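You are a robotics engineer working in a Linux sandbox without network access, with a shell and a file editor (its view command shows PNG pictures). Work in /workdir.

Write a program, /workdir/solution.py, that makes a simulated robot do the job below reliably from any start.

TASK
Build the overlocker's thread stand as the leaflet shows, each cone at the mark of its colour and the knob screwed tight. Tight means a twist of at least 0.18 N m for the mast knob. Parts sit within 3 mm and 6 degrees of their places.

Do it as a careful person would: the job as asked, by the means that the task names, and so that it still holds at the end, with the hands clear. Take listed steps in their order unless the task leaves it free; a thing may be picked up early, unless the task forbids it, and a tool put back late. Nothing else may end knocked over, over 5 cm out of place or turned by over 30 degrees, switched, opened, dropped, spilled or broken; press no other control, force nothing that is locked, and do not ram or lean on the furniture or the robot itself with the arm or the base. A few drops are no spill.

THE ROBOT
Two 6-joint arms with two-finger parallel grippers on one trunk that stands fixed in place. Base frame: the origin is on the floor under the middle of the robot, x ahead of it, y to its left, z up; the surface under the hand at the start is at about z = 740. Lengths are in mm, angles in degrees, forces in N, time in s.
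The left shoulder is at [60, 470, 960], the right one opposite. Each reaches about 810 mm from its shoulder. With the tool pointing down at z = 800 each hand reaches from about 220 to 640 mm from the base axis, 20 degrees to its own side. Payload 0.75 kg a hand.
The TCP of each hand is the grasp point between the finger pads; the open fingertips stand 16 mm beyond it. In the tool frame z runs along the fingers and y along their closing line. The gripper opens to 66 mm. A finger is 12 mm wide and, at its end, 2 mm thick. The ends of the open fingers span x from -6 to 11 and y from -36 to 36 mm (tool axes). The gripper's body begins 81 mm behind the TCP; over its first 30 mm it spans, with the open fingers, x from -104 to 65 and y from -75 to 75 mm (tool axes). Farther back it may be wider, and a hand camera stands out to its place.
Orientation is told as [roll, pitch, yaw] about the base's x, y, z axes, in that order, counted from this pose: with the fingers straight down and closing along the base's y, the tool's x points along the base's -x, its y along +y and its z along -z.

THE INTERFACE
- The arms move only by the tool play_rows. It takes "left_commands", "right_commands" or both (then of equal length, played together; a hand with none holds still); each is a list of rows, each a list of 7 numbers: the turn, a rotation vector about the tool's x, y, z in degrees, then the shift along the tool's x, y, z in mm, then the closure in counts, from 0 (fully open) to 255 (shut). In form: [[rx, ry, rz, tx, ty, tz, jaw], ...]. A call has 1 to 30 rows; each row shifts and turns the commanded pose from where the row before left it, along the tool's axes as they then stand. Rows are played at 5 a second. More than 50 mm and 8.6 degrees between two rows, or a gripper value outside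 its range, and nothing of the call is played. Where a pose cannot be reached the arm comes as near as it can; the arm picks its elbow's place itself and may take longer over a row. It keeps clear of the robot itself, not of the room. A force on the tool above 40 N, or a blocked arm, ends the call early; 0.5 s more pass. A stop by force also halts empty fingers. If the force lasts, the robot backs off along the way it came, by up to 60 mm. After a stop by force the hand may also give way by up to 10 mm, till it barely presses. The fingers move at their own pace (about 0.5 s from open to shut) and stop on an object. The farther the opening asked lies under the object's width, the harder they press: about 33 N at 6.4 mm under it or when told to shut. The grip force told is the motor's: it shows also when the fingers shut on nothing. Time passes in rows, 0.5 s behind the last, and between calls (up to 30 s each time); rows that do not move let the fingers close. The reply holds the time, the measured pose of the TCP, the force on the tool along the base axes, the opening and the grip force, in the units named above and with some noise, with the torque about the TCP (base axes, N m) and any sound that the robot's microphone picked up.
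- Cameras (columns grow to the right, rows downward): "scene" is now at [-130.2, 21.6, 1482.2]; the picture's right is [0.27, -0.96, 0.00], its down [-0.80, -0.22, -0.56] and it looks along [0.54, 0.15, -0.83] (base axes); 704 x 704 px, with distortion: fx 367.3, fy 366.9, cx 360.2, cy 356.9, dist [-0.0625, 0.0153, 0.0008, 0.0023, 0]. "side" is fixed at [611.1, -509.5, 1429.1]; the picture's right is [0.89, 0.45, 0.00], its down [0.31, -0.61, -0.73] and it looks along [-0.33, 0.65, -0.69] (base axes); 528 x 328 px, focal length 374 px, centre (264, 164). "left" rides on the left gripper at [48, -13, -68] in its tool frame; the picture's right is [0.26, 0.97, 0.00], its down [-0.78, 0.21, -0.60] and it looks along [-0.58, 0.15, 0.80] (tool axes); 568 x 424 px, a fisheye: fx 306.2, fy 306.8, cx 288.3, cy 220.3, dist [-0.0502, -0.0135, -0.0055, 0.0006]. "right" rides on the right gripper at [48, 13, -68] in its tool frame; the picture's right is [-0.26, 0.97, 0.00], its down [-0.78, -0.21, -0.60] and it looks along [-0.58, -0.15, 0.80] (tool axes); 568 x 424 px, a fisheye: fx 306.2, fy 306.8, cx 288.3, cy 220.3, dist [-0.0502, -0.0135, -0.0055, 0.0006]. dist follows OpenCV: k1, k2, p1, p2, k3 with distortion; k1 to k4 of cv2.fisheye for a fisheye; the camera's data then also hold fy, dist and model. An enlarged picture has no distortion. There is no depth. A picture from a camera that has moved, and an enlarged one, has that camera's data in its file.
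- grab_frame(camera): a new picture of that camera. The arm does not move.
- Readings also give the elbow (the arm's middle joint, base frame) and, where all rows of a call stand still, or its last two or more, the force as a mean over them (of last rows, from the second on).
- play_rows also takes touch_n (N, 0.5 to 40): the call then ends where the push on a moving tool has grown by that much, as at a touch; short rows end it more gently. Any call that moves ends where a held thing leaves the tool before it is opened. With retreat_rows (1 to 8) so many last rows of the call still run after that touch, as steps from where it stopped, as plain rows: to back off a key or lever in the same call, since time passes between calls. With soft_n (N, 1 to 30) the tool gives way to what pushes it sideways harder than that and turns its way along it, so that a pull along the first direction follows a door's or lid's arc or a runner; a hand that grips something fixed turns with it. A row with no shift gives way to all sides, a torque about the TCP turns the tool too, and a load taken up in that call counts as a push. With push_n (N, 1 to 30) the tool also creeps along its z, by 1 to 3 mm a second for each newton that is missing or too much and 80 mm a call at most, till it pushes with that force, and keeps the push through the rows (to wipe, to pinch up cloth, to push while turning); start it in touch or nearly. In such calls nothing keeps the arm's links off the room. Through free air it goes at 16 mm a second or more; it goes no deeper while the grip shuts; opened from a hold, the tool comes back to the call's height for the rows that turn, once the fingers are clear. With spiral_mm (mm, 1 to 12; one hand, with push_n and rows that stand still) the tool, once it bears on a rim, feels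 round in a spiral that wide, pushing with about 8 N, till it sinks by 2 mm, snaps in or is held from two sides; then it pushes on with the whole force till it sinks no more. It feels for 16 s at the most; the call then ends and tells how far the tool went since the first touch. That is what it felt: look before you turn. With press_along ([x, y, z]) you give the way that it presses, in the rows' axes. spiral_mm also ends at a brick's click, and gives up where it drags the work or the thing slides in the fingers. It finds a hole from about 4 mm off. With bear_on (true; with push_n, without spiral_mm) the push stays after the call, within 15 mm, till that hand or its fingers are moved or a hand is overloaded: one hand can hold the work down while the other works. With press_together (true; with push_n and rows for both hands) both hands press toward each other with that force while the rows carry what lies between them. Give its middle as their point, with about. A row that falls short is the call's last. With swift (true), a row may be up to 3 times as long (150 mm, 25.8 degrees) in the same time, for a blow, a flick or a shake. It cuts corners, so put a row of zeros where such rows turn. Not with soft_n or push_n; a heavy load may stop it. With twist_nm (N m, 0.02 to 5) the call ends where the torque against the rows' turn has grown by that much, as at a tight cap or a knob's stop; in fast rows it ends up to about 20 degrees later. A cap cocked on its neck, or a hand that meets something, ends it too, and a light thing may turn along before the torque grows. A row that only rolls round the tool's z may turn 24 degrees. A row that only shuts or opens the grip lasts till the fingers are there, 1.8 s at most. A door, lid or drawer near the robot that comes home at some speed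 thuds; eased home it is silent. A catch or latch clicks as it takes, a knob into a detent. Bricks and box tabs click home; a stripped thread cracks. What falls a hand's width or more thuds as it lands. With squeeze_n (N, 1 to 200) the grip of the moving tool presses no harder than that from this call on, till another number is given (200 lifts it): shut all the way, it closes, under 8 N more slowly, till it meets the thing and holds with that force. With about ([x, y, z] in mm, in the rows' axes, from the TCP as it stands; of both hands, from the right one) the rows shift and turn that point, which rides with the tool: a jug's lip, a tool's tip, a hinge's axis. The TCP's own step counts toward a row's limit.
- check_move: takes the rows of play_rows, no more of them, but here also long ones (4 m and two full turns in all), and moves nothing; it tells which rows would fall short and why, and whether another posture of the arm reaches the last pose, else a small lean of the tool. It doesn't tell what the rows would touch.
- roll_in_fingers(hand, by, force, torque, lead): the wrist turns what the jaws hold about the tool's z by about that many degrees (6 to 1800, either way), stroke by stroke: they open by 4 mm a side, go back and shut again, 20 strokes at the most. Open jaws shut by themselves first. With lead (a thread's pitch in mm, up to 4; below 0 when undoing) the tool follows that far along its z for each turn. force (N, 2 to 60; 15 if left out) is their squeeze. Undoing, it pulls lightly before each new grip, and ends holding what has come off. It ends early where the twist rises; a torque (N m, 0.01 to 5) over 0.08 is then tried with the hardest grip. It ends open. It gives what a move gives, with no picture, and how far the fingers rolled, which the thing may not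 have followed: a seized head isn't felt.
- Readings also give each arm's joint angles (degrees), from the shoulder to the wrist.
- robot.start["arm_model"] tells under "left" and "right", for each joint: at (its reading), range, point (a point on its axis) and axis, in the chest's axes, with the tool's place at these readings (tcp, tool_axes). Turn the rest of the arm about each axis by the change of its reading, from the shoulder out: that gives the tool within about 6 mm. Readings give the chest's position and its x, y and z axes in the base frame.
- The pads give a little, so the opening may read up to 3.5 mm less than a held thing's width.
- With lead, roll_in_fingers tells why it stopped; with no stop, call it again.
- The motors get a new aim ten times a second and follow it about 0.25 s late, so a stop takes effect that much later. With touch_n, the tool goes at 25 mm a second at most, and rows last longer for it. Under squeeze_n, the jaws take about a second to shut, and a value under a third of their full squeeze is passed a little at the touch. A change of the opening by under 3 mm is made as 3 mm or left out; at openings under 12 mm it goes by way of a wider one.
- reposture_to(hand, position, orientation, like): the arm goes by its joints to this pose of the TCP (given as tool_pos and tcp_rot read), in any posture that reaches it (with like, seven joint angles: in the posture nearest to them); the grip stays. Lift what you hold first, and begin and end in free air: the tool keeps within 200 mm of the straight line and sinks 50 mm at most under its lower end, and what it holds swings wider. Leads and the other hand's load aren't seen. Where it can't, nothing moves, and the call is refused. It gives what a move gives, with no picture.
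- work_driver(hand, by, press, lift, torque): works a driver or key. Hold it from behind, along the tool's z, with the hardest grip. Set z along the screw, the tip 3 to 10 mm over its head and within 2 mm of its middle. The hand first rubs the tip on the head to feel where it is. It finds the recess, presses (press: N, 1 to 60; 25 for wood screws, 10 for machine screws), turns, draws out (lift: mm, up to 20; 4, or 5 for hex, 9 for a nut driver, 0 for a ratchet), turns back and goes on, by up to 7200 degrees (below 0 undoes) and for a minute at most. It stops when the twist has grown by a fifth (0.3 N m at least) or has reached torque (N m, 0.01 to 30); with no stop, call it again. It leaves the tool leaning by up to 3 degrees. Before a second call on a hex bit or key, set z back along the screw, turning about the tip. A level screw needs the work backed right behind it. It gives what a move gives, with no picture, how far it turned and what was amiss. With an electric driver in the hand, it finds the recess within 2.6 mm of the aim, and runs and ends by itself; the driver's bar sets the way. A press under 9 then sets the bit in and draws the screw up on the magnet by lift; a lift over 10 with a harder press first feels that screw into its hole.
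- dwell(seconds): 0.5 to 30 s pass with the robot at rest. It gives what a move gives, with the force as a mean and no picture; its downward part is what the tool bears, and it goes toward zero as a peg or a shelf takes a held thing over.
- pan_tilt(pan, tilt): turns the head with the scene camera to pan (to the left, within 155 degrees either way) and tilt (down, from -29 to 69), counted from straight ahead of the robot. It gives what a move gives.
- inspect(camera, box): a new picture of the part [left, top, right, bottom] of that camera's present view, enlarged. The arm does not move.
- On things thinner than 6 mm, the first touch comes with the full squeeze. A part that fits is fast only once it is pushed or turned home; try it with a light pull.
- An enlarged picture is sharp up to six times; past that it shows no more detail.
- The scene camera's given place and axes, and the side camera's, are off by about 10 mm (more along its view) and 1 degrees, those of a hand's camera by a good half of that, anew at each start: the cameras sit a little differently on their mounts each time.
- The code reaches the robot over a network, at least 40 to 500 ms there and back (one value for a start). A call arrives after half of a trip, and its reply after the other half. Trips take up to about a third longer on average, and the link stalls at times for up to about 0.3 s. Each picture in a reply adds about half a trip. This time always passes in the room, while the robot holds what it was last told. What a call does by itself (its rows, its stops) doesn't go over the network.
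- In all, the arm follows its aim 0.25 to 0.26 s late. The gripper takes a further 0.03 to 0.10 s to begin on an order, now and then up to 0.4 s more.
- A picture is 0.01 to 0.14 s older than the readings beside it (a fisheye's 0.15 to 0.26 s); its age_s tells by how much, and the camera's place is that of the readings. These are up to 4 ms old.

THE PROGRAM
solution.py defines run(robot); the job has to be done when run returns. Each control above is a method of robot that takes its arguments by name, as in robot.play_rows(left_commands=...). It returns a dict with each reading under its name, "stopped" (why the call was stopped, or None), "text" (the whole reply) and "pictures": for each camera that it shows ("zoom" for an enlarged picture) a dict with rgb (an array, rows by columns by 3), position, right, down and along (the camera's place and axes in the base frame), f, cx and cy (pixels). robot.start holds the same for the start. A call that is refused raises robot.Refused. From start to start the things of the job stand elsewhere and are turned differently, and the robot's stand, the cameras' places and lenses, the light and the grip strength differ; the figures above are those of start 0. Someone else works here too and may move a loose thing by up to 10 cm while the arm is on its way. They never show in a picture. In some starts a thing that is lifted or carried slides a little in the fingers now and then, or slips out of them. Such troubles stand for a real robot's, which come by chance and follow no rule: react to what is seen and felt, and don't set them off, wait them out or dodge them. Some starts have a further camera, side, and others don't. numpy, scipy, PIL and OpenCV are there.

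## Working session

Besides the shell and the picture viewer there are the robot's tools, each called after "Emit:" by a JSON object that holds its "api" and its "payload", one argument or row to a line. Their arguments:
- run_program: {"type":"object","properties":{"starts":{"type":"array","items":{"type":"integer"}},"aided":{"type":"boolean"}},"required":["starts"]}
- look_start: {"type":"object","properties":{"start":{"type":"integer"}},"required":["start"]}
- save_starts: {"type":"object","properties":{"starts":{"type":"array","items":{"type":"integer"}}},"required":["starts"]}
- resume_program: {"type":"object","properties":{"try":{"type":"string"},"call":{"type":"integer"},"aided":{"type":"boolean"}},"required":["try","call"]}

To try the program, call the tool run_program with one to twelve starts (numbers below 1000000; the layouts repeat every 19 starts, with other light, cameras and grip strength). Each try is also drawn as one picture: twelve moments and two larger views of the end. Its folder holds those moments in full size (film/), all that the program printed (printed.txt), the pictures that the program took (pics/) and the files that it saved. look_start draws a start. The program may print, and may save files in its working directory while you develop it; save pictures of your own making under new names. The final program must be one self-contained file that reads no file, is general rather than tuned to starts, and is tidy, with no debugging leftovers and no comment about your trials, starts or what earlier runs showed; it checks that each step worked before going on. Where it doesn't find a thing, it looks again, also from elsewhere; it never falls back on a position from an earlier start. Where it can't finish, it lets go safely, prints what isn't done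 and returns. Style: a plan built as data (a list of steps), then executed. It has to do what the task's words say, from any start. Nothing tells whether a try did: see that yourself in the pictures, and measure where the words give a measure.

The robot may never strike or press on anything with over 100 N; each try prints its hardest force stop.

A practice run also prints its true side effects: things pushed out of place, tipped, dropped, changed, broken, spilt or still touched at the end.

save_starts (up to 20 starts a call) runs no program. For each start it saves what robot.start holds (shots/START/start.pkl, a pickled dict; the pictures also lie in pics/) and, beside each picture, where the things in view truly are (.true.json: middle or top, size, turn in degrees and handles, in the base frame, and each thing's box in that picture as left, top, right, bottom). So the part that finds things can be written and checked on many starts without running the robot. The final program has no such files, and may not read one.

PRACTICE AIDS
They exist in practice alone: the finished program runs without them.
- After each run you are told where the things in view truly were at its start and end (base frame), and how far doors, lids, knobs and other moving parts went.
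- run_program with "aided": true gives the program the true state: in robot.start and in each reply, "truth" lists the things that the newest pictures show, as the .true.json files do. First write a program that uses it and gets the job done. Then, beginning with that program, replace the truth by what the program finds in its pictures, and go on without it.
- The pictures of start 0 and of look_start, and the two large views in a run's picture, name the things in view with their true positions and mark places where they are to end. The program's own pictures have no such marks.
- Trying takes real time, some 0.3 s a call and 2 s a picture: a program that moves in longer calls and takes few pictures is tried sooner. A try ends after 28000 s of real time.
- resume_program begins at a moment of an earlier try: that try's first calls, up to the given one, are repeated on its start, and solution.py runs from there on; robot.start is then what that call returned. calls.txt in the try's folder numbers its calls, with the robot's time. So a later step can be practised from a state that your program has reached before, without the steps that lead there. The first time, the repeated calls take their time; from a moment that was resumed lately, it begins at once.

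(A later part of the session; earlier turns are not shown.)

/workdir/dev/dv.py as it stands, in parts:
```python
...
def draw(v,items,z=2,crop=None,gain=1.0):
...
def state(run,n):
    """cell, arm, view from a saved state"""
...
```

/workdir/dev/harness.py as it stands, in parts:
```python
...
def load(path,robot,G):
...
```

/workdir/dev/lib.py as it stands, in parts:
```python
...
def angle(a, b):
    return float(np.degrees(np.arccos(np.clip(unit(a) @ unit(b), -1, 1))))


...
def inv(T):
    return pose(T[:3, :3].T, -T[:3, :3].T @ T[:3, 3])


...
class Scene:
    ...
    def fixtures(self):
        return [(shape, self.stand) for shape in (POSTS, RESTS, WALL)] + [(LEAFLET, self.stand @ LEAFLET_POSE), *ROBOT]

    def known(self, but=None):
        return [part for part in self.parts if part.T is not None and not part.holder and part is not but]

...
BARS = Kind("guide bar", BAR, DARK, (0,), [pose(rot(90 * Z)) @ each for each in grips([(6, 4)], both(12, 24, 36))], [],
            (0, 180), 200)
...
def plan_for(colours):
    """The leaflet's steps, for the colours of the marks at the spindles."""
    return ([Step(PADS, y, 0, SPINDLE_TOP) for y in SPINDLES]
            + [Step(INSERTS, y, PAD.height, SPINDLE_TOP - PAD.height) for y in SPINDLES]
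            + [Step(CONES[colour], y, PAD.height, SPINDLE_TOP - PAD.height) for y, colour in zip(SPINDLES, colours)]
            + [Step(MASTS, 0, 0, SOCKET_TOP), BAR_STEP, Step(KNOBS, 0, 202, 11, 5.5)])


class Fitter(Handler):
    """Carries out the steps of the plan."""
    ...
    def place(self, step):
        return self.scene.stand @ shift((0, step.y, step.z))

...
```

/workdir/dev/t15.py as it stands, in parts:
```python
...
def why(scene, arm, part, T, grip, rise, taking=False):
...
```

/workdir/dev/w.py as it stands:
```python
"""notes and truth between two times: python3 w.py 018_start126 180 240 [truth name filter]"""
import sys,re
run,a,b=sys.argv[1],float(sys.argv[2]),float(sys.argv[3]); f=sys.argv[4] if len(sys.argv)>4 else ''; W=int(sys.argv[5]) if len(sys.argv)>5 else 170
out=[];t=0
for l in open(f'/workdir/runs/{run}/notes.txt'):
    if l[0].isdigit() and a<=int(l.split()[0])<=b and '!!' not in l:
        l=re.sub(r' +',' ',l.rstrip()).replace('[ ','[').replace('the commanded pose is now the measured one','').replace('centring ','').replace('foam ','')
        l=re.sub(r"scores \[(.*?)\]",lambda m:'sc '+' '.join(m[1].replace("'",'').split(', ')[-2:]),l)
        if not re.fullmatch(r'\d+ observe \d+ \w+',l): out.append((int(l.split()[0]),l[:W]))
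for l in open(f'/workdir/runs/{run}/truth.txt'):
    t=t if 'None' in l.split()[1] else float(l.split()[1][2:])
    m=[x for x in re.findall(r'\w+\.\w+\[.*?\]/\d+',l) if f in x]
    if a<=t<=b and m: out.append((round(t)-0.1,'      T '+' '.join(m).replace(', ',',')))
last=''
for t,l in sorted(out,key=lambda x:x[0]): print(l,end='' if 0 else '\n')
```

```bash
cd /workdir; cat src/d_arm.py src/f_scene.py; cat dev/harness.py dev/dv.py dev/t15.py
```

```text
# ---------------------------------------------------------------- the arms

JOINTS = [0, 1, 3, 4, 5, 6]
DROOP = np.array([0, 0.85, 0.4, 2.2, 1.05, 0])
FRICTION = np.array([0.14, 0.4, 0.38, 0.13, 0.16, 0.15])


class Setback(Exception):
    """Something went wrong that another attempt may put right."""


class Arm:
    """One arm: its kinematics, its calibration, and moves that allow for the joints' friction."""

    def __init__(self, robot, side):
        self.robot, self.side = robot, side
        start, model = robot.start, robot.start["arm_model"][side]
        points, axes = np.array(model["point"])[JOINTS], np.array(model["axis"])[JOINTS]
        self.limits = np.array(model["range"])[JOINTS]
        self.shoulder = points[1] + start["chest position"]
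        self.sense = np.sign(axes[0, 2])
        self.upper, self.fore = size(points[2] - points[1]), size(points[4] - points[2])
        self.hand = size(model["tcp"] - points[4])
        self.crook = angle(points[2] - points[1], Z) - model["at"][1]
        self.offsets = np.zeros(6)
        self.read(start)
        self.told_mount = inv(self.fk(self.q)) @ View(start["pictures"][side]).told
        self.mount = self.told_mount
        self.forget_aim()
        self.bias = np.zeros(6)
        self.opening = OPEN
        self.load = None

    def order(self, control, **arguments):
        try:
            self.read(control(**arguments))
        except self.robot.Refused as refusal:
            self.forget_aim()
            raise Setback(f"the {self.side} arm refused a move ({refusal})") from refusal

    def read(self, reply):
        turns = reply[self.side + "_tcp_rot"]
        R = rot(turns[2] * Z) @ rot(turns[1] * Y) @ rot(turns[0] * X) @ rot(180 * Y)
        self.q = self.ik(pose(R, reply[self.side + "_tool_pos"]), strict=False)
        self.width = reply[self.side + "_gripper_width"]
        self.grip = reply[self.side + "_finger_force"]
        self.force = np.array(reply[self.side + "_force"])
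        self.reply = reply

    def skeleton(self, q):
        """The elbow, the wrist and the tool's pose at these joint angles."""
        waist = rot(self.sense * q[0] * Z)
        elbow = self.shoulder + self.upper * (waist @ rot((q[1] + self.crook) * Y))[:, 2]
        forearm = waist @ rot((q[1] + q[2]) * Y)
        wrist = elbow + self.fore * forearm[:, 2]
        R = forearm @ rot(self.sense * q[3] * Z) @ rot(q[4] * Y) @ rot(self.sense * q[5] * Z)
        return elbow, wrist, pose(R, wrist + self.hand * R[:, 2])

    def fk(self, q):
        return self.skeleton(q)[2]

    def ik(self, T, strict=True):
        """The joint angles for a pose, or None where it is not well within reach."""
        wrist = T[:3, 3] - self.hand * T[:3, 2] - self.shoulder
        cosine = (wrist @ wrist - self.upper ** 2 - self.fore ** 2) / (2 * self.upper * self.fore)
        if strict and cosine > 0.975:
            return None
        bend = np.arccos(np.clip(cosine, -1, 1))
        rise = np.arctan2(self.fore * np.sin(bend), self.upper + self.fore * np.cos(bend))
        pitch = angle(wrist, Z) - np.degrees(rise)
        R = (rot(heading(wrist) * Z) @ rot((pitch + np.degrees(bend)) * Y)).T @ T[:3, :3]
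        q = np.array([heading(wrist), pitch - self.crook, np.degrees(bend) + self.crook,
                      heading(R[:, 2]), angle(R[:, 2], Z), heading([-R[2, 0], R[2, 1]])])
        q[[0, 3, 5]] *= self.sense
        margin = np.array([5, 4, 4, 12, 6, 8])
        within = (q > self.limits[:, 0] + margin).all() and (q < self.limits[:, 1] - margin).all()
        return q if not strict or (within and q[4] > 18) else None

    @property
    def joints(self):
        """The true joint angles."""
        return self.q + self.offsets

    @property
    def T(self):
        """The tool's true pose."""
        return self.fk(self.joints)

    @property
    def correction(self):
        """What takes the camera's told pose to its true one."""
        return self.T @ self.mount @ inv(self.fk(self.q) @ self.told_mount)

    def balls(self, q, gripper):
        """The forearm and the gripper, given as balls in the tool's frame, at these joint angles."""
        elbow, wrist, T = self.skeleton(q)
        return np.vstack([np.c_[np.linspace(wrist, elbow, 7), np.full(7, 42)],
                          np.c_[at(T, gripper[:, :3]), gripper[:, 3]]])

    def play(self, aims, opening=None, **options):
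        """Plays one row towards each aim, given in joint angles as the motors read them."""
        self.opening = self.opening if opening is None else opening
        jaw = int(round(255 * (1 - np.clip(self.opening / OPEN, 0, 1))))
        last, rows = self.aim, []
        for aim in aims:
            step = gap(self.fk(last), self.fk(aim))
            most = 23.9 if np.allclose(last[:5], aim[:5]) else 8.2
            pieces = int(max(size(step[:3]) / most, size(step[3:]) / 48)) + 1
            poses = [self.fk(q) for q in np.linspace(last, aim, pieces + 1)]
            rows += [[*map(float, gap(a, b).round(5)), jaw] for a, b in zip(poses, poses[1:])]
            last = aim
        self.aim = np.array(last)
        for first in range(0, len(rows), 30):
            self.order(self.robot.play_rows, **{self.side + "_commands": rows[first:first + 30]}, **options)
            if self.reply["stopped"] or "out of reach" in self.reply["text"]:
                self.forget_aim()
                return self.reply["stopped"] or "out of reach"
        return None

    def find_aim(self):
        """In free air, gives the motors a known aim again."""
        position, turns = self.reply[self.side + "_tool_pos"], self.reply[self.side + "_tcp_rot"]
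        self.read(self.reply)
        self.aim, self.lost, self.bias = self.q.copy(), False, np.zeros(6)
        with suppress(Setback):
            self.order(self.robot.reposture_to, hand=self.side, position=position, orientation=turns,
                       like=self.reply[self.side + "_joint angles"])

    def forget_aim(self):
        self.aim, self.lost = self.q.copy(), True

    def lead(self, q, motion):
        """How far the aim has to run ahead of each joint, against gravity and friction, to make this motion."""
        def energy(angles):
            elbow, wrist, T = self.skeleton(angles)
            return np.degrees(elbow[2] + 2 * wrist[2] + T[2, 3]) / 1000

        torque = jacobian(energy, q)[1]
        friction = FRICTION + [0, 0.42 * abs(torque[1]), 0, 0, 0, 0]
        return self.bias + DROOP * torque + friction * np.clip(motion / 0.04, -1, 1)

    def follow(self, path, opening=None, learn=True, **options):
        """Runs through true joint angles, a row for each, and learns from how far it falls short."""
        path = np.array(path) - self.offsets
        motions = np.diff(np.vstack([self.q, path]), axis=0)
        aims = [q + self.lead(q, motion) for q, motion in zip(path, motions)]
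        stopped = self.play(aims + aims[-1:], opening, **options)
        if learn and not stopped:
            miss = size(gap(self.fk(path[-1]), self.fk(self.q)))
            self.bias = self.bias + (path[-1] - self.q) * 0.7 / max(1, miss / 4)
        return stopped

    def rest(self, opening=None, rows=1, **options):
        """Takes the strain off the joints, so that they do not creep, and sets the fingers."""
        return self.play([self.q + self.lead(self.q, np.zeros(6))] * rows, opening, **options)

    def roll(self, to, step, **options):
        """Turns the last joint alone to an angle, counted clockwise."""
        goal = np.r_[self.aim[:5], to * self.sense]
        return self.play(np.linspace(self.aim, goal, int(size(goal - self.aim) / step) + 2)[1:], **options)

    def straight(self, goal, step=30.0, start=None):
        """Joint angles along the straight way to a pose, or None where it leaves the reach."""
        path = [self.joints if start is None else start]
        T = self.fk(path[0])
        way = gap(T, goal)
        count = int(max(size(way[3:]) / step, size(way[:3]) / min(6.0, step / 2))) + 1
        for k in range(1, count + 1):
            q = self.ik(between(T, goal, k / count), strict=k == count)
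            if q is None or np.abs(q - path[-1]).max() > 30:
                return None
            path.append(q)
        return path[1:]

    def sweep(self, start, end, step=42.0):
        """Joint angles along the straight way between two postures, eased at both ends."""
        poses = [self.fk(q) for q in np.linspace(start, end, 9)]
        ways = np.array([gap(a, b) for a, b in zip(poses, poses[1:])])
        rows = 8 * max(np.linalg.norm(ways[:, 3:], axis=1).max() / step,
                       np.linalg.norm(ways[:, :3], axis=1).max() / 7.2, np.abs(end - start).max() / 100)
        speeds = np.r_[0.5, np.ones(int(rows)), 0.5]
        return [start + (end - start) * share for share in np.cumsum(speeds) / speeds.sum()]

    def slide(self, goal, step=30.0, learn=True):
        """Moves the tool straight to a pose."""
        path = self.straight(goal, step)
        if path is None:
            raise Setback(f"the {self.side} arm cannot reach its goal")
        return self.follow(path, learn=learn)

    def settle(self, goal, tolerance, tries, point=(0, 0, 0), slack=1.0, learn=True):
        """Corrects the pose until a point that rides with the tool is in place; its height may be slacker."""
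        miss, stopped = np.inf, None
        for attempt in range(tries + 1):
            before, miss = miss, size((at(goal, point) - at(self.T, point)) / (1, 1, slack))
            if miss < tolerance or attempt == tries or stopped or miss > max(5, 0.8 * before):
                return miss
            stopped = self.slide(goal, learn=learn)


# ---------------------------------------------------------------- the scene

FAR = 40.0


class Scene:
    """Where the stand and the parts are, and how much room that leaves."""

    def __init__(self, stand, colours):
        self.stand, self.colours, self.parts = stand, colours, []

    def move_to(self, stand):
        """Takes a better estimate of the stand's pose; the parts go along."""
        for part in self.known():
            part.T = stand @ inv(self.stand) @ part.T
        self.stand = stand

    def fixtures(self):
        return [(shape, self.stand) for shape in (POSTS, RESTS, WALL)] + [(LEAFLET, self.stand @ LEAFLET_POSE), *ROBOT]

    def known(self, but=None):
        return [part for part in self.parts if part.T is not None and not part.holder and part is not but]

    def things(self, but=None):
        return self.fixtures() + [(part.shape, part.T) for part in self.known(but)]

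    def ground(self):
        return [(GROUND, self.stand)]


def room(balls, things):
    """How far each set of balls (x, y, z, radius) keeps off the things, up to FAR."""
    centres, radii = balls[..., :3], balls[..., 3]
    least = np.full(radii.shape, FAR)
    low, high = centres.reshape(-1, 3).min(0), centres.reshape(-1, 3).max(0)
    for shape, T in things:
        middle = at(T, shape.middle)
        if size(middle - np.clip(middle, low, high)) < size(shape.half) + radii.max() + FAR:
            local = at(inv(T), centres)
            near = (np.abs(local - shape.middle) - shape.half).max(-1) < radii + FAR
            least[near] = np.minimum(least[near], shape.distance(local[near]) - radii[near])
    return least.min(-1)


def tool_turn(yaw, tilt=0):
    """The tool pointing down, turned by yaw and leant about its closing line, away from its camera."""
    return rot(yaw * Z) @ rot((180 - tilt) * Y)


def strain(arm, q):
    """How awkward a posture is."""
    return (max(0, 55 - q[2]) / 12) ** 2 + (max(0, 40 - q[4]) / 12) ** 2 + (q[3] / 80) ** 2 + (q[5] / 150) ** 2


def raised(arm, q, lift):
    """The posture with the tool as it is but higher, and drawn in as far as the reach needs."""
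    _, wrist, T = arm.skeleton(q)
    reach = wrist + lift * Z - arm.shoulder
    reach[:2] *= min(1, np.sqrt(max(570 ** 2 - reach[2] ** 2, 1)) / size(reach[:2]))
    higher = arm.ik(shift(arm.shoulder + reach - wrist) @ T)
    return higher if higher is not None and np.abs(higher - q).max() < 90 else q - [0, lift / 8, 0, 0, 0, 0]


def route(scene, arm, goal, margin=20.0):
    """The lowest way to a posture, as a list of postures, that keeps clear of everything."""
    gripper, things = gripper_balls(max(arm.width, arm.opening)), scene.things() + scene.ground()
    if arm.load:
        gripper = np.vstack([gripper, as_balls(at(arm.load.held, arm.load.shape.skin))])

    def clear(postures):
        return room(np.array([arm.balls(q, gripper) for q in postures]), things).min()

    start = arm.joints
    need = min(margin, clear([start, goal]) - 2)
    ways = []
    for first, second in sorted(product((0, 35, 70, 120, 180, 250), repeat=2), key=sum):
        stops = [start] + [raised(arm, q, lift) for q, lift in ((start, first), (goal, second)) if lift] + [goal]
        ways.append((min(clear(arm.sweep(a, b, 14)) for a, b in zip(stops, stops[1:])), stops))
        if ways[-1][0] >= need:
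            break
    free, stops = max(ways, key=lambda way: way[0])
    if free < min(need, 5):
        raise Setback(f"the {arm.side} arm has no clear way")
    return stops[1:]


def vantage(scene, arm, target, distance, tried=(), floor=0):
    """A posture from which the hand's camera sees a point, turned unlike those tried; or None."""
    sight = arm.mount[:3, :3] @ unit([0, -0.27, 1])
    gripper, things = gripper_balls(OPEN), scene.things() + scene.ground()
    options = []
    for yaw, tilt in grid(range(0, 360, 20), (-25, -10, 5, 20, 35)):
        R = tool_turn(yaw, tilt)
        T = pose(R, target - R @ (distance * sight + arm.mount[:3, 3]))
        q = arm.ik(T)
        if q is not None and T[2, 3] > floor:
            alike = sum(6 * np.exp(-(size(gap(T, arm.fk(other))[:3]) / 55) ** 2) for other in tried)
            travel = np.abs(q - arm.joints).max() / 120
            options.append((strain(arm, q) + (angle(R @ sight, -Z) / 28) ** 2 + alike + travel, q))
    for _, q in sorted(options, key=lambda option: option[0]):
        if room(arm.balls(q, gripper), things) > 25:
            return q
    return None


"""Development run: the job with logging and checkpoints. /workdir/dev/opts.py sets RESUME, STOP, HOOK."""
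import pickle, os, types, traceback, numpy as np, devlog
class Counter:
    def __init__(s,robot,n): s.robot,s.n,s.start,s.Refused=robot,n,robot.start,robot.Refused; s.truth=None; s.log=open('texts.txt','w'); s.tl=open('truth.txt','w'); s.last={}
    def __getattr__(s,name):
        f=getattr(s.robot,name)
        def g(**k):
            s.n+=1; r=f(**k)
            if 'truth' in r and r['truth']:
                s.truth=r['truth']; now={(t['name'],tuple(t['centre']),t.get('tilt',0)) for t in s.truth}
                new=[t for t in now if t not in s.last]; s.last.update({t:1 for t in new})
                if new: s.tl.write(f"#{s.n} t={r.get('time')} "+' '.join(f"{n.split()[-2][:3]}.{n.split()[-1]}{[int(x) for x in c]}/{t}" for n,c,t in sorted(new))+'\n'); s.tl.flush()
            if 'text' in r and name!='grab_frame': s.log.write(f"#{s.n} {name} {[(a,b) for a,b in k.items() if 'commands' not in a]} {r['text'][:0]}{[l for l in r['text'].split(chr(10)) if not l.startswith(('left_','right_','chest','head'))]}\n"); s.log.flush()
            return r
        return g
def dump(c,robot,k):
    arms=[{n:v for n,v in a.__dict__.items() if n not in ('robot','load','reply')}|{'reply':{n:v for n,v in a.reply.items() if n!='pictures'}} for a in c.arms]
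    cal=c.calibration; i=c.arms.index
    S=dict(n=robot.n,k=k,arms=arms,start={n:v for n,v in robot.start.items() if n!='truth'},whites=[c.whites.get(a) for a in c.arms],stand=c.scene.stand,colours=c.scene.colours,
      cal=dict(guess=cal.guess,stand=cal.stand,x=cal.x,sightings=[(i(s[0]),*s[1:]) for s in cal.sightings]),
      parts=[{n:v for n,v in p.__dict__.items() if n not in('kind','holder')}|{'kind':p.kind.name} for p in c.scene.parts])
    pickle.dump(S,open(f'ck{k:02d}.pkl','wb'))
def load(path,robot,G):
    S=pickle.load(open(path,'rb')); robot.start=S['start']; robot.n=S['n']; c=G['Cell'](robot)
    for a,d,w in zip(c.arms,S['arms'],S['whites']): a.__dict__.update(d); c.whites[a]=w
    c.scene=G['Scene'](S['stand'],S['colours']); cal=c.calibration=G['Calibration'](c.arms,S['stand'])
    cal.__dict__.update(S['cal']); cal.sightings=[(c.arms[s[0]],*s[1:]) for s in cal.sightings]
    K={k.name:k for k in G['STOCK']}
    for d in S['parts']:
        p=G['Part'](K[d['kind']]); p.__dict__.update({n:v for n,v in d.items() if n!='kind'}); c.scene.parts.append(p)
    return c,S['k']
def run(robot,G):
    O=dict(RESUME=None,STOP=99,SKIP=(),HOOK=None); exec(open('/workdir/dev/opts.py').read(),O)
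    robot=Counter(robot,0); k0=0
    if O['RESUME']: c,k0=load('/workdir/runs/'+O['RESUME'],robot,G)
    else: c=G['Cell'](robot)
    D=devlog.attach(c,G); G['print']=lambda *a:D.note('PRINT',*a)
    try:
        if not O['RESUME']: c.prepare(G['STOCK'])
        h=G['Fitter'](c); plan=G['plan_for'](c.scene.colours)
        try:
            for k,step in enumerate(plan):
                if k<k0 or k in O['SKIP']: continue
                dump(c,robot,k); D.note('STEP',k,'call',robot.n)
                if k>=O['STOP']: break
                h.perform(step)
            else: dump(c,robot,15); D.note('STEP',15,'call',robot.n)
        except G['Setback'] as e: D.note('GAVE UP',e); print(e)
        if O['HOOK']: O['HOOK'](c,h,D,G,robot,plan)
        else: h.clear_hands()
    except G['Setback'] as e: D.note('GAVE UP',e); print(e)
    except Exception: D.note(traceback.format_exc()); print(traceback.format_exc()[-600:])
    finally: D.close()
from lib import *
import pickle,types,json,glob
from mont import mont
from PIL import Image
np.set_printoptions(linewidth=200,suppress=True,precision=2)
def loadpic(p):
    d=json.load(open(p+'.json')); d['rgb']=np.array(Image.open(p+'.png').convert('RGB')); return d
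def draw(v,items,z=2,crop=None,gain=1.0):
    im=cv2.resize(np.clip(v.rgb*gain,0,255).astype(np.uint8),None,fx=z,fy=z,interpolation=cv2.INTER_CUBIC); U=[]
    for shape,T in items:
        P=at(T,shape(at(inv(T),v.eye))[:,:3]); ok=v.shows(P)
        for u,o in zip(v.project(P),ok):
            u=((u+.5)*z-.5).round().astype(int)
            if np.abs(u).max()<3000: cv2.circle(im,tuple(map(int,u)),1,(255,0,255) if o else (0,255,255),-1); U.append(u)
    if crop and U:
        U=np.array(U); lo=np.clip(U.min(0)-crop,0,None); hi=U.max(0)+crop; im=im[lo[1]:hi[1],lo[0]:hi[0]]
    return im
def truth(st):
    T={}
    for f in glob.glob(f'/workdir/shots/{st%19}/pics/*.true.json'):
        for t in json.load(open(f))['things']: T[(t['name'],tuple(t['centre']))]=t
    return list(T.values())
def true_stand(st):
    b=[t for t in truth(st) if 'bar' in t['name']][0]['centre']; return np.array([b[0]+177,b[1],761.])

def kinds():
    return {k.name:k for k in [*CONES.values(),KNOBS,PADS,INSERTS,BARS,MASTS]}
def state(run,n):
    """cell, arm, view from a saved state"""
    d=f'/workdir/runs/{run}/ov/'; S=pickle.load(open(d+f'{n:03d}.pkl','rb'))
    c=Cell(types.SimpleNamespace(start=pickle.load(open(d+'start.pkl','rb'))))
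    c.scene=Scene(S['stand'],S.get('colours',list(HUES))); a=c.arms[S['side']=='right']
    a.q,a.width,a.offsets,a.mount=S['q'],S['width'],S['offsets'],S['mount']; c.whites[a]=S['white']
    for name,T,sure,placed,holder,held in S['parts']:
        p=Part(kinds()[name],T,sure,placed,a if holder else None,held); c.scene.parts.append(p)
        if holder: a.load=p
    v=View(S['raw'],a.correction); c.picture=lambda *x,**k:v
    return c,a,v

def ck(run,k):
    """cell and fitter from a checkpoint"""
    import harness, lib
    G=vars(lib); robot=types.SimpleNamespace()
    c,_=harness.load(f'/workdir/runs/{run}/ck{k:02d}.pkl',robot,G)
    return c,Fitter(c),plan_for(c.scene.colours)
from dv import *
def why(scene, arm, part, T, grip, rise, taking=False):
    gripper, things = gripper_balls(opening_for(part.kind, grip, taking)), scene.things(part)
    steps = [shift(-back * Z) for back in (0, 12, 24, 45, BACK)[:5 if taking else 3]]; out=[]
    for turn in part.kind.turns:
        tool = T @ pose(rot(turn * Z)) @ grip
        if tool[2, 2] < 0.05 and abs(tool[2, 1]) < 0.45:
            poses = [tool @ step for step in steps] + [shift(share * rise * Z) @ tool for share in (0.2, 0.5, 1)]
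            qs = [arm.ik(poses[k]) for k in (0, len(steps) - 1, -1)]
            if all(q is not None for q in qs):
                balls = np.array([np.c_[at(each, gripper[:, :3]), gripper[:, 3]] for each in poses])
                fr=[room(balls,[t]).min() for t in things]; i=int(np.argmin(fr)); th=things[i]
                out.append(f'{turn}: s{max(strain(arm,q) for q in qs):.1f} ptp{np.ptp(qs, axis=0).max():.0f} f{fr[i]:.1f}#{i} g{room(balls[0], scene.ground()):.1f}')
    return out
if __name__=='__main__':
  for run in ('016_start114','016_start116'):
    c,h,plan=ck(run,12); p=[p for p in c.scene.parts if p.kind is MASTS][0]; print(inv(c.scene.stand)@p.T,[ (i+5,q.kind.name) for i,q in enumerate(c.scene.known(p))])
    for g in MASTS.grips:
        print(round(angle(g[:3,2],-Z)),why(c.scene,c.arms[0],p,p.T,g,35,True),'|',why(c.scene,c.arms[0],p,h.place(plan[12]),g,44))
```

```bash
cd /workdir; cat src/c_shapes.py; cat dev/devlog.py; cat dev/ov.py
```

```text
# ---------------------------------------------------------------- shapes

def box_distance(beyond):
    return np.linalg.norm(np.maximum(beyond, 0), axis=-1) + np.minimum(beyond.max(-1), 0)


class Lathe:
    """A round part. Its profile runs from foot to top as (height, radius, contrast of the face above)."""

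    def __init__(self, foot, profile, bores):
        self.levels = np.array([row[:2] for row in profile], float)
        self.paints = [foot] + [row[2] for row in profile]
        self.bores = bores
        self.height, self.radius = self.levels.max(0)
        rise, growth = np.diff(self.levels, axis=0).T
        self.slopes = np.vstack([[0, -1], unit(np.c_[rise, -growth]), [0, 1]])
        heights = np.linspace(0, self.height, int(self.height / 9) + 2)
        self.hull = np.vstack([r * ring(24) + z * Z for z, r in self.levels])
        self.skin = np.vstack([self.radius_at(z) * ring(24) + z * Z for z in heights])
        self.middle, self.half = self.height / 2 * Z, np.array([self.radius, self.radius, self.height / 2])

    def radius_at(self, z):
        return np.interp(z, *self.levels.T)

    def distance(self, points):
        r, z = np.hypot(points[..., 0], points[..., 1]), points[..., 2]
        return box_distance(np.stack([r - self.radius_at(z), np.abs(z - self.height / 2) - self.height / 2], -1))

    def outline(self, eye):
        pieces = []
        for k, (z, r) in enumerate(self.levels):
            rows = arc(z * Z, r, int(r * 1.5) + 12)
            sight = unit(eye - rows[:, :3])
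            radial = np.cross(rows[:, 3:6], Z)
            below, above = [((a * radial + b * Z) * sight).sum(1) for a, b in self.slopes[k:k + 2]]
            rows[:, 6:] = np.outer(above > 0, self.paints[k + 1]) - np.outer(below > 0, self.paints[k])
            crease = (above > 0) & (below > 0)
            keep = (np.maximum(above, below) > 0.03) & (~crease | rows[:, 6:].any(1))
            pieces.append(rows[keep])
        for lower, upper, paint in zip(self.levels, self.levels[1:], self.paints[1:]):
            if upper[0] - lower[0] > 10:
                pieces.append(flanks(eye, np.zeros(3), lower, upper, int((upper[0] - lower[0]) / 4), paint))
        for z, facing, (radius, contrast) in zip((0, self.height), (-1, 1), self.bores):
            if facing * unit(eye - z * Z)[2] > 0.2:
                pieces.append(arc(z * Z, radius, int(radius) + 12, facing * contrast))
        return np.vstack(pieces)


class Prism:
    """A thing made of boxes (centre, half sizes), with the outline of its details."""

    def __init__(self, boxes, paint=ANY, details=None):
        self.boxes, self.paint, self.details = np.array(boxes, float), paint, details
        corners = np.vstack([centre + half * grid(*[(-1, 1)] * 3) for centre, half in self.boxes])
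        self.middle, self.half = (corners.max(0) + corners.min(0)) / 2, np.ptp(corners, axis=0) / 2
        self.height = corners[:, 2].max()

    @cached_property
    def skin(self):
        return np.vstack([centre + grid(*[np.linspace(-h, h, int(h / 4) + 2) for h in half])
                          for centre, half in self.boxes])

    @property
    def hull(self):
        return self.skin

    def distance(self, points):
        return np.min([box_distance(np.abs(points - centre) - half) for centre, half in self.boxes], axis=0)

    def outline(self, eye):
        return np.vstack([box_outline(eye, *self.boxes[0], self.paint), self.details(eye)])


def box_outline(eye, centre, half, paint=ANY):
    """A box's silhouette, and its creases too where no contrast is expected."""
    pieces = [np.zeros((0, 9))]
    faces = [sign * axis for axis in np.eye(3) for sign in (1, -1)]
    facing = [unit(eye - centre - half * face) @ face for face in faces]
    for (a, seen), (b, other) in product(zip(faces, facing), repeat=2):
        if a @ b == 0 and seen > 0 and (other < 0 or 0.15 < other < seen and not paint.any()):
            middle, reach = centre + half * (a + b), half * np.cross(a, b)
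            pieces.append(line(middle - reach, middle + reach, int(size(reach) / 5) + 4, paint, 1.5 / (size(reach) + 5)))
    return np.vstack(pieces)


# The stand's frame lies in the middle of its base's top, with the colour marks towards -x.
STAND_HEIGHT = 763.0
SPINDLES = (123.0, 48.0, -48.0, -123.0)
SPINDLE_TOP, SOCKET_TOP, BOARD_TOP, TABLE_TOP = 70.0, 30.0, -14.0, -23.0
MARKS = grid((-37,), SPINDLES, (0.8,))
BOARD_CENTRE, BOARD_HALF = np.array([-65.0, 0.0, BOARD_TOP]), np.array([160.0, 390.0])
HUES = {"yellow": 48, "green": 122, "red": 0, "blue": 222}
TINTS = {"yellow": np.array([0.5, 0.3, -0.8]), "green": np.array([-0.45, 0.8, -0.35]),
         "red": np.array([0.8, -0.4, -0.4]), "blue": np.array([-0.6, -0.2, 0.8])}

GROUND = Prism([(BOARD_CENTRE - 20 * Z, (*BOARD_HALF, 20)), ((0, 0, TABLE_TOP - 200), (900, 1500, 200)),
                ((0, 0, -7), (47, 162, 7))])
POSTS = Prism([((0, 0, SOCKET_TOP / 2), (11.5, 11.5, SOCKET_TOP / 2))]
              + [((0, y, SPINDLE_TOP / 2), (3, 3, SPINDLE_TOP / 2)) for y in SPINDLES])
RESTS = Prism([((x, y, BOARD_TOP + 5), (16, 6, 5)) for x in (-105, -177) for y in (-70, 70)])
WALL = Prism([((0, 835, 400), (900, 200, 500))])
LEAFLET, LEAFLET_POSE = Prism([((40, 0, 160), (40, 235, 160))]), pose(rot(18 * Y), (115, 0, TABLE_TOP))

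# The robot's own platform, and the foot and the turret of an arm that stands on it.
PLATFORM = Prism([((-20, 0, 822), (199, 640, 15))])
FOOT, TURRET = [Lathe(ANY, [(0, r, ANY), (height, r, ANY)], []) for r, height in ((118, 53), (60, 180))]
ROBOT = [(PLATFORM, np.eye(4))] + [(shape, shift((60, y, 837))) for shape in (FOOT, TURRET) for y in (470, -470)]


def stand_outline(eye, colours, bare=SPINDLES):
    """The marks, the socket, the bare spindles and the far edges of the base and the board."""
    pieces = [rectangle(SOCKET_TOP * Z, (6.4, 6.4), (5, 5), DARK),
              rectangle(SOCKET_TOP * Z, (11.35, 11.35), (4, 4), BRIGHT)]
    pieces += [rectangle(mark, (4.85, 16), (0, 6), TINTS[colour] + DARK, 4.85, 3)
               for mark, colour in zip(MARKS, colours)]
    for y in bare:
        pieces += [flanks(eye, y * Y, (15, 2.95), (SPINDLE_TOP - 3, 2.95), 5),
                   arc(y * Y + (SPINDLE_TOP - 1) * Z, 2.7, 3, ANY, heading(eye - y * Y) + 120, 120)]
    for rim in (rectangle(-0.6 * Z, (46.8, 161.7), (8, 30), BRIGHT, 14.2, 3),
                rectangle(BOARD_CENTRE, BOARD_HALF, (12, 24), np.array([-0.7, -0.3, 0]))):
        inward = np.cross(Z, rim[:, 3:6])
        pieces.append(rim[(unit(eye - rim[:, :3]) * inward).sum(1) > -0.03])
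    return np.vstack(pieces)


def cone_shape(tint):
    return Lathe(ANY, [(0, 26.3, ANY), (10, 26.3, tint), (15.5, 28.5, tint), (90, 20, tint), (96, 13.7, ANY),
                       (105, 12.1, BRIGHT)], [(24, ANY), (9.7, DARK)])


def mast_details(eye):
    tenon = box_outline(eye, 195 * Z, np.array([4, 4, 5.0]))
    return np.vstack([*[tenon[np.abs(tenon[:, 5]) > 0.5]] * 2, flanks(eye, np.zeros(3), (202, 2.6), (212, 2.6), 8)])


def bar_details(eye):
    if eye[2] < 12:
        return np.zeros((0, 9))
    eyelets = [arc(y * Y + 12.3 * Z, r, 10, contrast) for y in SPINDLES for r, contrast in ((5.3, BRIGHT), (2.5, DARK))]
    return np.vstack(eyelets)


PAD = Lathe(ANY, [(0, 26, ANY), (1, 27, ANY), (8, 27, ANY), (9, 26, ANY)], [(3.4, DARK)] * 2)
INSERT = Lathe(ANY, [(0, 21.5, ANY), (38.5, 17.5, ANY), (40, 16.55, BRIGHT)], [(3.55, DARK)] * 2)
KNOB = Lathe(TINTS["red"], [(z, r, TINTS["red"]) for z, r in ((0, 9), (6, 14.6), (18, 14.6), (20, 12.7))],
             [(3, DARK), (12.7, ANY)])
MAST = Prism([((0, 0, 96), (6, 6, 94)), ((0, 0, 201.5), (4, 4, 11.5))], ANY, mast_details)
BAR = Prism([((0, 0, 6), (10, 135, 6))], DARK, bar_details)

# The gripper, in the tool's frame. A finger's sections are (z, least x, most x, inner y, outer y).
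OPEN = 66.0
FINGER = np.array([(16, -1.5, 8.5, 0, 2), (0, -7.5, 12.5, 1.3, 8), (-20, -15.5, 17.5, 3.3, 17.5),
                   (-40, -23.5, 26, 5.5, 25.5), (-50, -26, 29, 6, 28), (-73, -19, 21, 7, 28)])
BODY = np.vstack([np.c_[grid((-7, 9), span(65, 13), (-86,)), np.full(22, 15)],
                  [(53, -13, -81, 13), (53, 13, -81, 13), (34, 0, -85, 10), (-30, 0, -97, 14),
                   (-55, 0, -122, 22), (-86, 0, -116, 32), (-5, 0, -120, 32), (0, 0, -160, 42)]])


def finger_points(width, side):
    heights = np.linspace(16, -73, 16)
    sections = np.array([np.interp(-heights, -FINGER[:, 0], column) for column in FINGER[:, 1:].T]).T
    return np.vstack([grid(np.linspace(x0, x1, int((x1 - x0) / 9) + 2), side * (width / 2 + np.array(ys)), (z,))
                      for z, (x0, x1, *ys) in zip(heights, sections)])


def as_balls(points):
    return np.c_[points, np.zeros(len(points))]


def gripper_balls(width):
    """The gripper as balls (x, y, z, radius)."""
    return np.vstack([as_balls(finger_points(width, side)) for side in (1, -1)] + [BODY])


def finger_outline(width):
    pieces = []
    for side in (1, -1):
        edge = np.array([[14.1, 14.8, -14], [8.5, 0.3, 16], [-1.5, -0.1, 15], [-15.8, 4.0, -24]])
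        edge = ((edge + width / 2 * Y) * [1, side, 1])[::side]
        pieces += [line(a, b, count, DARK, margin)
                   for a, b, count, margin in zip(edge, edge[1:], (10, 5, 10), (0.12, 0.25, 0.12))]
    return np.vstack(pieces)


"""Development logging: wraps the program's functions and writes notes and overlays."""
import numpy as np, pickle, time, cv2, os, functools
np.set_printoptions(linewidth=200,suppress=True,precision=1)
class Log:
    def __init__(s,c,G): s.c,s.G=c,G; s.f=open('notes.txt','w'); s.n=0; s.pics=[]; s.t=0; s.calls=0; os.makedirs('ov',exist_ok=True)
    def note(s,*a):
        s.t=max(a_.reply['time'] for a_ in s.c.arms)
        s.f.write(f'{s.t:.0f} '+' '.join(f'{x:.2f}' if isinstance(x,(float,np.floating)) else str(x) for x in a)+'\n'); s.f.flush()
    def close(s):
        s.note('cpu',time.process_time()); s.f.close()
def attach(c,G):
    D=Log(c,G); at,inv,gap=G['at'],G['inv'],G['gap']
    def overlay(view,shape,T,name):
        im=np.clip(view.rgb*min(2,150/np.median(view.rgb)),0,255).astype(np.uint8).copy()
        P=at(T,shape(at(inv(T),view.eye))[:,:3])
        for u,o in zip(view.project(P),view.shows(P)):
            if np.abs(u).max()<3000: cv2.circle(im,tuple(map(int,u.round())),1,(255,0,255) if o else (0,255,255),-1)
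        cv2.imwrite(f'ov/{D.n:03d}_{name}.jpg',im[:,:,::-1])
    D.overlay=overlay
    def wrap(cls,name,after=None,before=None):
        if not hasattr(cls,name): return
        f=getattr(cls,name)
        @functools.wraps(f)
        def g(*a,**k):
            b=before(*a,**k) if before else None
            try: r=f(*a,**k)
            except G['Setback'] as e:
                if not getattr(e,'told',0): D.note('!!',name,e); e.told=1
                raise
            if after: after(r,b,*a,**k)
            return r
        setattr(cls,name,g)
    D.wrap=wrap
    Cell,Arm,Handler=G['Cell'],G['Arm'],G['Handler']
    def pic(r,b,c,arm,*a,**k):
        D.n+=1; D.view=r; D.arm=arm
    wrap(Cell,'picture',pic)
    # keep the raw pictures and the state that goes with them
    V=G['View']; vi=V.__init__
    def vinit(s,picture,*a,**k): vi(s,picture,*a,**k); s.raw=picture
    V.__init__=vinit
    def keep(tag,arm):
        sc=c.scene
        pickle.dump(dict(tag=tag,raw=D.view.raw,side=arm.side,q=arm.q,width=arm.width,offsets=arm.offsets,mount=arm.mount,white=c.whites.get(arm),stand=sc.stand,colours=sc.colours,
          parts=[(p.kind.name,p.T,p.sure,p.placed,p.holder is not None,p.held) for p in sc.parts]),open(f'ov/{D.n:03d}.pkl','wb'))
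    pickle.dump({k:v for k,v in c.robot.start.items() if k!='truth'},open('ov/start.pkl','wb'))
    of=G['fit']
    def fit(views,shape,T,*a,**k):
        r=of(views,shape,T,*a,**k); D.fits.append((r,shape,T)); del D.fits[:-30]; return r
    D.fits=[]; G['fit']=fit
    def obs(r,b,c,arm,target=None):
        keep('observe',arm)
        ch=[f"{p.kind.name}:{'found' if p.sure else 'LOST'}{at(inv(c.scene.stand),p.middle).round()}/{G['angle'](p.T[:3,2],G['Z']):.0f}" for p,(s,T) in zip(c.scene.parts,b) if bool(p.sure)!=bool(s) or (T is not None and np.abs(T-p.T)[:3,3].max()>6)]
        D.note('observe',D.n,arm.side,*ch,*(['target',gap(b[c.scene.parts.index(target)][1],target.T)] if target else []))
        if target: c.mask(arm,r,target); overlay(r,target.shape.outline,target.T,'target')
    wrap(Cell,'observe',obs,lambda c,*a,**k:[(p.sure,p.T) for p in c.scene.parts])
    def meas(r,b,h,arm,*a,**k):
        p=arm.load; keep('measure',arm); fs=D.fits[:-1]; st=D.fits[-1]
        D.note('measure',D.n,p.kind.name,'w',arm.width,'moved',np.r_[G['rotvec'](p.held[:3,:3]@b[:3,:3].T),p.held[:3,3]-b[:3,3]],'scores',[f'{f[0].score:.2f}/{f[0].count}' for f in fs],'stand',f'{st[0].score:.2f}/{st[0].count}',gap(st[2],st[0].T)[3:],'at',(inv(c.scene.stand)@arm.T@p.held)[:3,3])
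        c.mask(arm,D.view,p); overlay(D.view,p.kind.outline_in_hand(p.held,arm.width),arm.T@p.held,'held')
    def bmeas(h,arm,*a,**k): D.fits.clear(); return arm.load.held
    wrap(Handler,'measure',meas,bmeas)
    def slide(r,b,arm,goal,step=30,*a,**k):
        if step!=25: D.note('    slide',step,'by',round(float(np.linalg.norm(goal[:3,3]-b[:3,3]))),'err',arm.T[:3,3]-goal[:3,3],'q',(10*(arm.joints-arm.ik(goal,False))).round().astype(int),'F',arm.force.round().astype(int))
    wrap(Arm,'slide',slide,lambda arm,*a,**k:arm.T)
    def sight(r,b,h,arm,part,T,*a):
        keep('sight',arm); D.note('sight',D.n,part.kind.name,f'{r.score:.2f}/{r.count}',gap(T,r.T)); overlay(D.view,part.shape.outline,r.T,'placed')
    wrap(G['Fitter'],'sight',sight)
    wrap(G['Fitter'],'confirm',lambda r,b,h,part,*a:D.note('confirm',r,part.kind.name))
    wrap(Arm,'roll',lambda r,b,arm,to,step,**k:D.note('    roll',to,step,'q5',arm.q[5],'Tz',arm.reply[arm.side+'_ft_torque'][2]) if step<20 else None)
    wrap(G['Fitter'],'choose',lambda r,b,h,loose,step:D.note('PLAN',step.kind.name,step.y,r[1].side,'from',at(inv(c.scene.stand),r[0].middle).round(),'tilt',round(G['angle'](r[2][:3,2],-G['Z'])),None if r[3] is None else (inv(c.scene.stand)@r[3])[:3,2:].T.round(1).ravel()))
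    wrap(Handler,'pick',lambda r,b,h,arm,part,*a:D.note('picked',r,part.kind.name,'w',arm.width,'grip',arm.grip))
    def play(r,b,arm,*a,**k):
        if r: D.note('STOP',arm.side,r)
        if 'short' in arm.reply['text'] or 'sound' in arm.reply['text'].lower() or 'heard' in arm.reply['text']: D.note('TEXT',[l for l in arm.reply['text'].split('\n') if 'short' in l or 'sound' in l.lower() or 'heard' in l])
    wrap(Arm,'play',play)
    for n in ('hover','mate','set_down','carry'): wrap(Handler,n)
    return D
"""montage of overlays: python3 ov.py run n n n"""
import sys,glob,cv2,numpy as np
ims=[cv2.imread(sorted(glob.glob(f'/workdir/runs/{sys.argv[1]}/ov/{int(n):03d}_*.jpg'))[0]) for n in sys.argv[2:]]
k=min(3,len(ims)) if len(ims)!=4 else 2; ims+=[ims[0]*0]*(-len(ims)%k)
cv2.imwrite('/workdir/pics/ov.png',np.vstack([np.hstack(ims[i:i+k]) for i in range(0,len(ims),k)]))
```

```bash
cd /workdir; python3 dev/w.py 022_start125 660 760 bar 220 | grep -v "slide" | head -70; ls runs/022_start125 | head -40
```

```text
662 measure 83 mast w 11.10 moved [0.6 1.1 -0.1 2.3 -0.2 -1.4] sc 0.51/76 0.84/74 stand 0.95/42 [0.1 0.2 1.7] at [-2.2 -0.6 42.1]
667 measure 84 mast w 11.10 moved [0.1 0.1 0. -0. -0.2 0.2] sc 0.88/75 0.88/74 stand 0.93/43 [-0.2 0.4 1.4] at [0.8 -0.6 22.5]
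674 sight 85 mast 0.80/89 [-0.1 -0.4 -0.6 -0.1 0.7 -0.3]
674 confirm True mast
674 STEP 13 call 442
674 PLAN guide bar 0 left from [-177. 0. 0.] tilt 12 None
680 observe 86 left target [0. -0.1 -0.2 0.2 1.1 1. ]
      T gui.bar[229,305,765]/0
687 picked True guide bar w 19.30 grip 33.10
      T gui.bar[228,307,799]/0
      T gui.bar[336,277,755]/180
691 STOP left stopped in row 8 (left hand): the held thing left the tool; 
691 TEXT ['heard: thud']
691 PRINT guide bar: the left arm was stopped on its way
705 observe 88 left guide bar:found[-71. -28. -8.]/0
712 PRINT guide bar: no way to carry it
717 PRINT guide bar: no way to carry it
722 PRINT guide bar: no way to carry it
726 PRINT guide bar: no way to carry it
731 PRINT guide bar: no way to carry it
735 PRINT guide bar: no way to carry it
739 PRINT guide bar: no way to carry it
744 PRINT guide bar: no way to carry it
748 PRINT guide bar: no way to carry it
750 GAVE UP the guide bar could not be fitted
755 cpu 73.20
calls.txt
ck00.pkl
ck01.pkl
ck02.pkl
ck03.pkl
ck04.pkl
ck05.pkl
ck06.pkl
ck07.pkl
ck08.pkl
ck09.pkl
ck10.pkl
ck11.pkl
ck12.pkl
ck13.pkl
film
film.png
notes.txt
ov
pics
printed.txt
solution.py
texts.txt
truth.txt
```

```bash
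cd /workdir/dev; cat > t31.py <<'E'
from t15 import *
c,a,v=state('022_start125',88)
p=[p for p in c.scene.parts if p.kind is BARS][0]
print(inv(c.scene.stand)@p.T)
print([ (i+len(c.scene.fixtures()),q.kind.name) for i,q in enumerate(c.scene.known(p))])
plan=plan_for(c.scene.colours); h=Fitter(c)
for g in BARS.grips:
    print(round(angle(g[:3,2],-Z)),why(c.scene,c.arms[0],p,p.T,g,35,True),'|',why(c.scene,c.arms[0],p,h.place(plan[13]),g,37))
im=draw(v,[],2,gain=1.3); cv2.imwrite('/workdir/pics/a.png',im[:,:,::-1])
E
python3 t31.py; cat ../shots/0/pics/000_scene.true.json | python3 -c "
import json,sys
d=json.load(sys.stdin)
for t in d['things']:
    if 'bar' in t['name'] or 'mast' in t['name'] or 'knob' in t['name']: print(t)
print([k for k in d])"
```

```text
[[  1.    -0.02  -0.01 -70.64]
 [  0.02   1.    -0.   -28.3 ]
 [  0.01   0.     1.   -14.48]
 [  0.     0.     0.     1.  ]]
[(9, 'yellow cone'), (10, 'green cone'), (11, 'red cone'), (12, 'blue cone'), (13, 'knob'), (14, 'foam pad'), (15, 'foam pad'), (16, 'foam pad'), (17, 'foam pad'), (18, 'centring insert'), (19, 'centring insert'), (20, 'centring insert'), (21, 'centring insert'), (22, 'mast')]
0 ['0: s1.0 ptp13 f-19.5#11 g-0.4', '180: s0.3 ptp12 f-24.0#11 g-0.4'] | ['0: s0.6 ptp7 f9.2#22 g40.0', '180: s0.2 ptp7 f9.2#22 g40.0']
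12 ['0: s0.9 ptp12 f-28.7#11 g-1.9', '180: s1.6 ptp12 f-14.2#22 g-1.5'] | ['0: s0.7 ptp7 f9.1#22 g40.0', '180: s0.3 ptp7 f9.1#22 g40.0']
12 ['0: s1.8 ptp12 f-14.1#22 g-1.5', '180: s0.1 ptp12 f-27.7#11 g-1.9'] | ['0: s0.5 ptp7 f9.1#22 g40.0', '180: s0.2 ptp7 f9.1#22 g40.0']
24 ['0: s1.1 ptp12 f-25.4#11 g-1.9', '180: s2.2 ptp15 f-14.1#22 g-1.5'] | ['0: s0.8 ptp6 f9.0#22 g40.0', '180: s0.4 ptp6 f9.0#22 g40.0']
24 ['0: s1.8 ptp16 f-17.0#10 g-1.5', '180: s0.1 ptp12 f-21.6#11 g-2.0'] | ['0: s0.5 ptp6 f9.0#22 g40.0', '180: s0.2 ptp6 f9.0#22 g40.0']
36 ['0: s1.1 ptp12 f-20.7#12 g-2.7', '180: s2.0 ptp18 f-28.5#10 g-2.7'] | ['0: s0.9 ptp6 f9.0#22 g40.0', '180: s0.7 ptp5 f9.0#22 g40.0']
36 ['0: s1.1 ptp18 f-29.8#10 g-3.8', '180: s0.1 ptp12 f-26.7#12 g-4.0'] | ['0: s0.5 ptp5 f9.0#22 g40.0', '180: s0.2 ptp6 f9.0#22 g40.0']
{'name': 'square mast', 'centre': [302.0, 204.0, 765.0], 'size': [12.0, 12.0, 213.0], 'yaw': 177.0, 'tilt': 90, 'foot_top_z': [759.0, 771.0], 'box': [291, 348, 379, 372]}
{'name': 'thread guide bar', 'centre': [230.0, 205.0, 765.0], 'size': [270.0, 20.0, 12.0], 'yaw': -90.0, 'tilt': 0, 'foot_top_z': [759.0, 771.0], 'box': [266, 369, 384, 405]}
{'name': 'mast knob', 'centre': [309.0, 374.0, 759.0], 'size': [30.0, 30.0, 20.0], 'yaw': 54.0, 'tilt': 0, 'foot_top_z': [749.0, 769.0], 'box': [262, 338, 275, 351]}
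['time_s', 'things']
```

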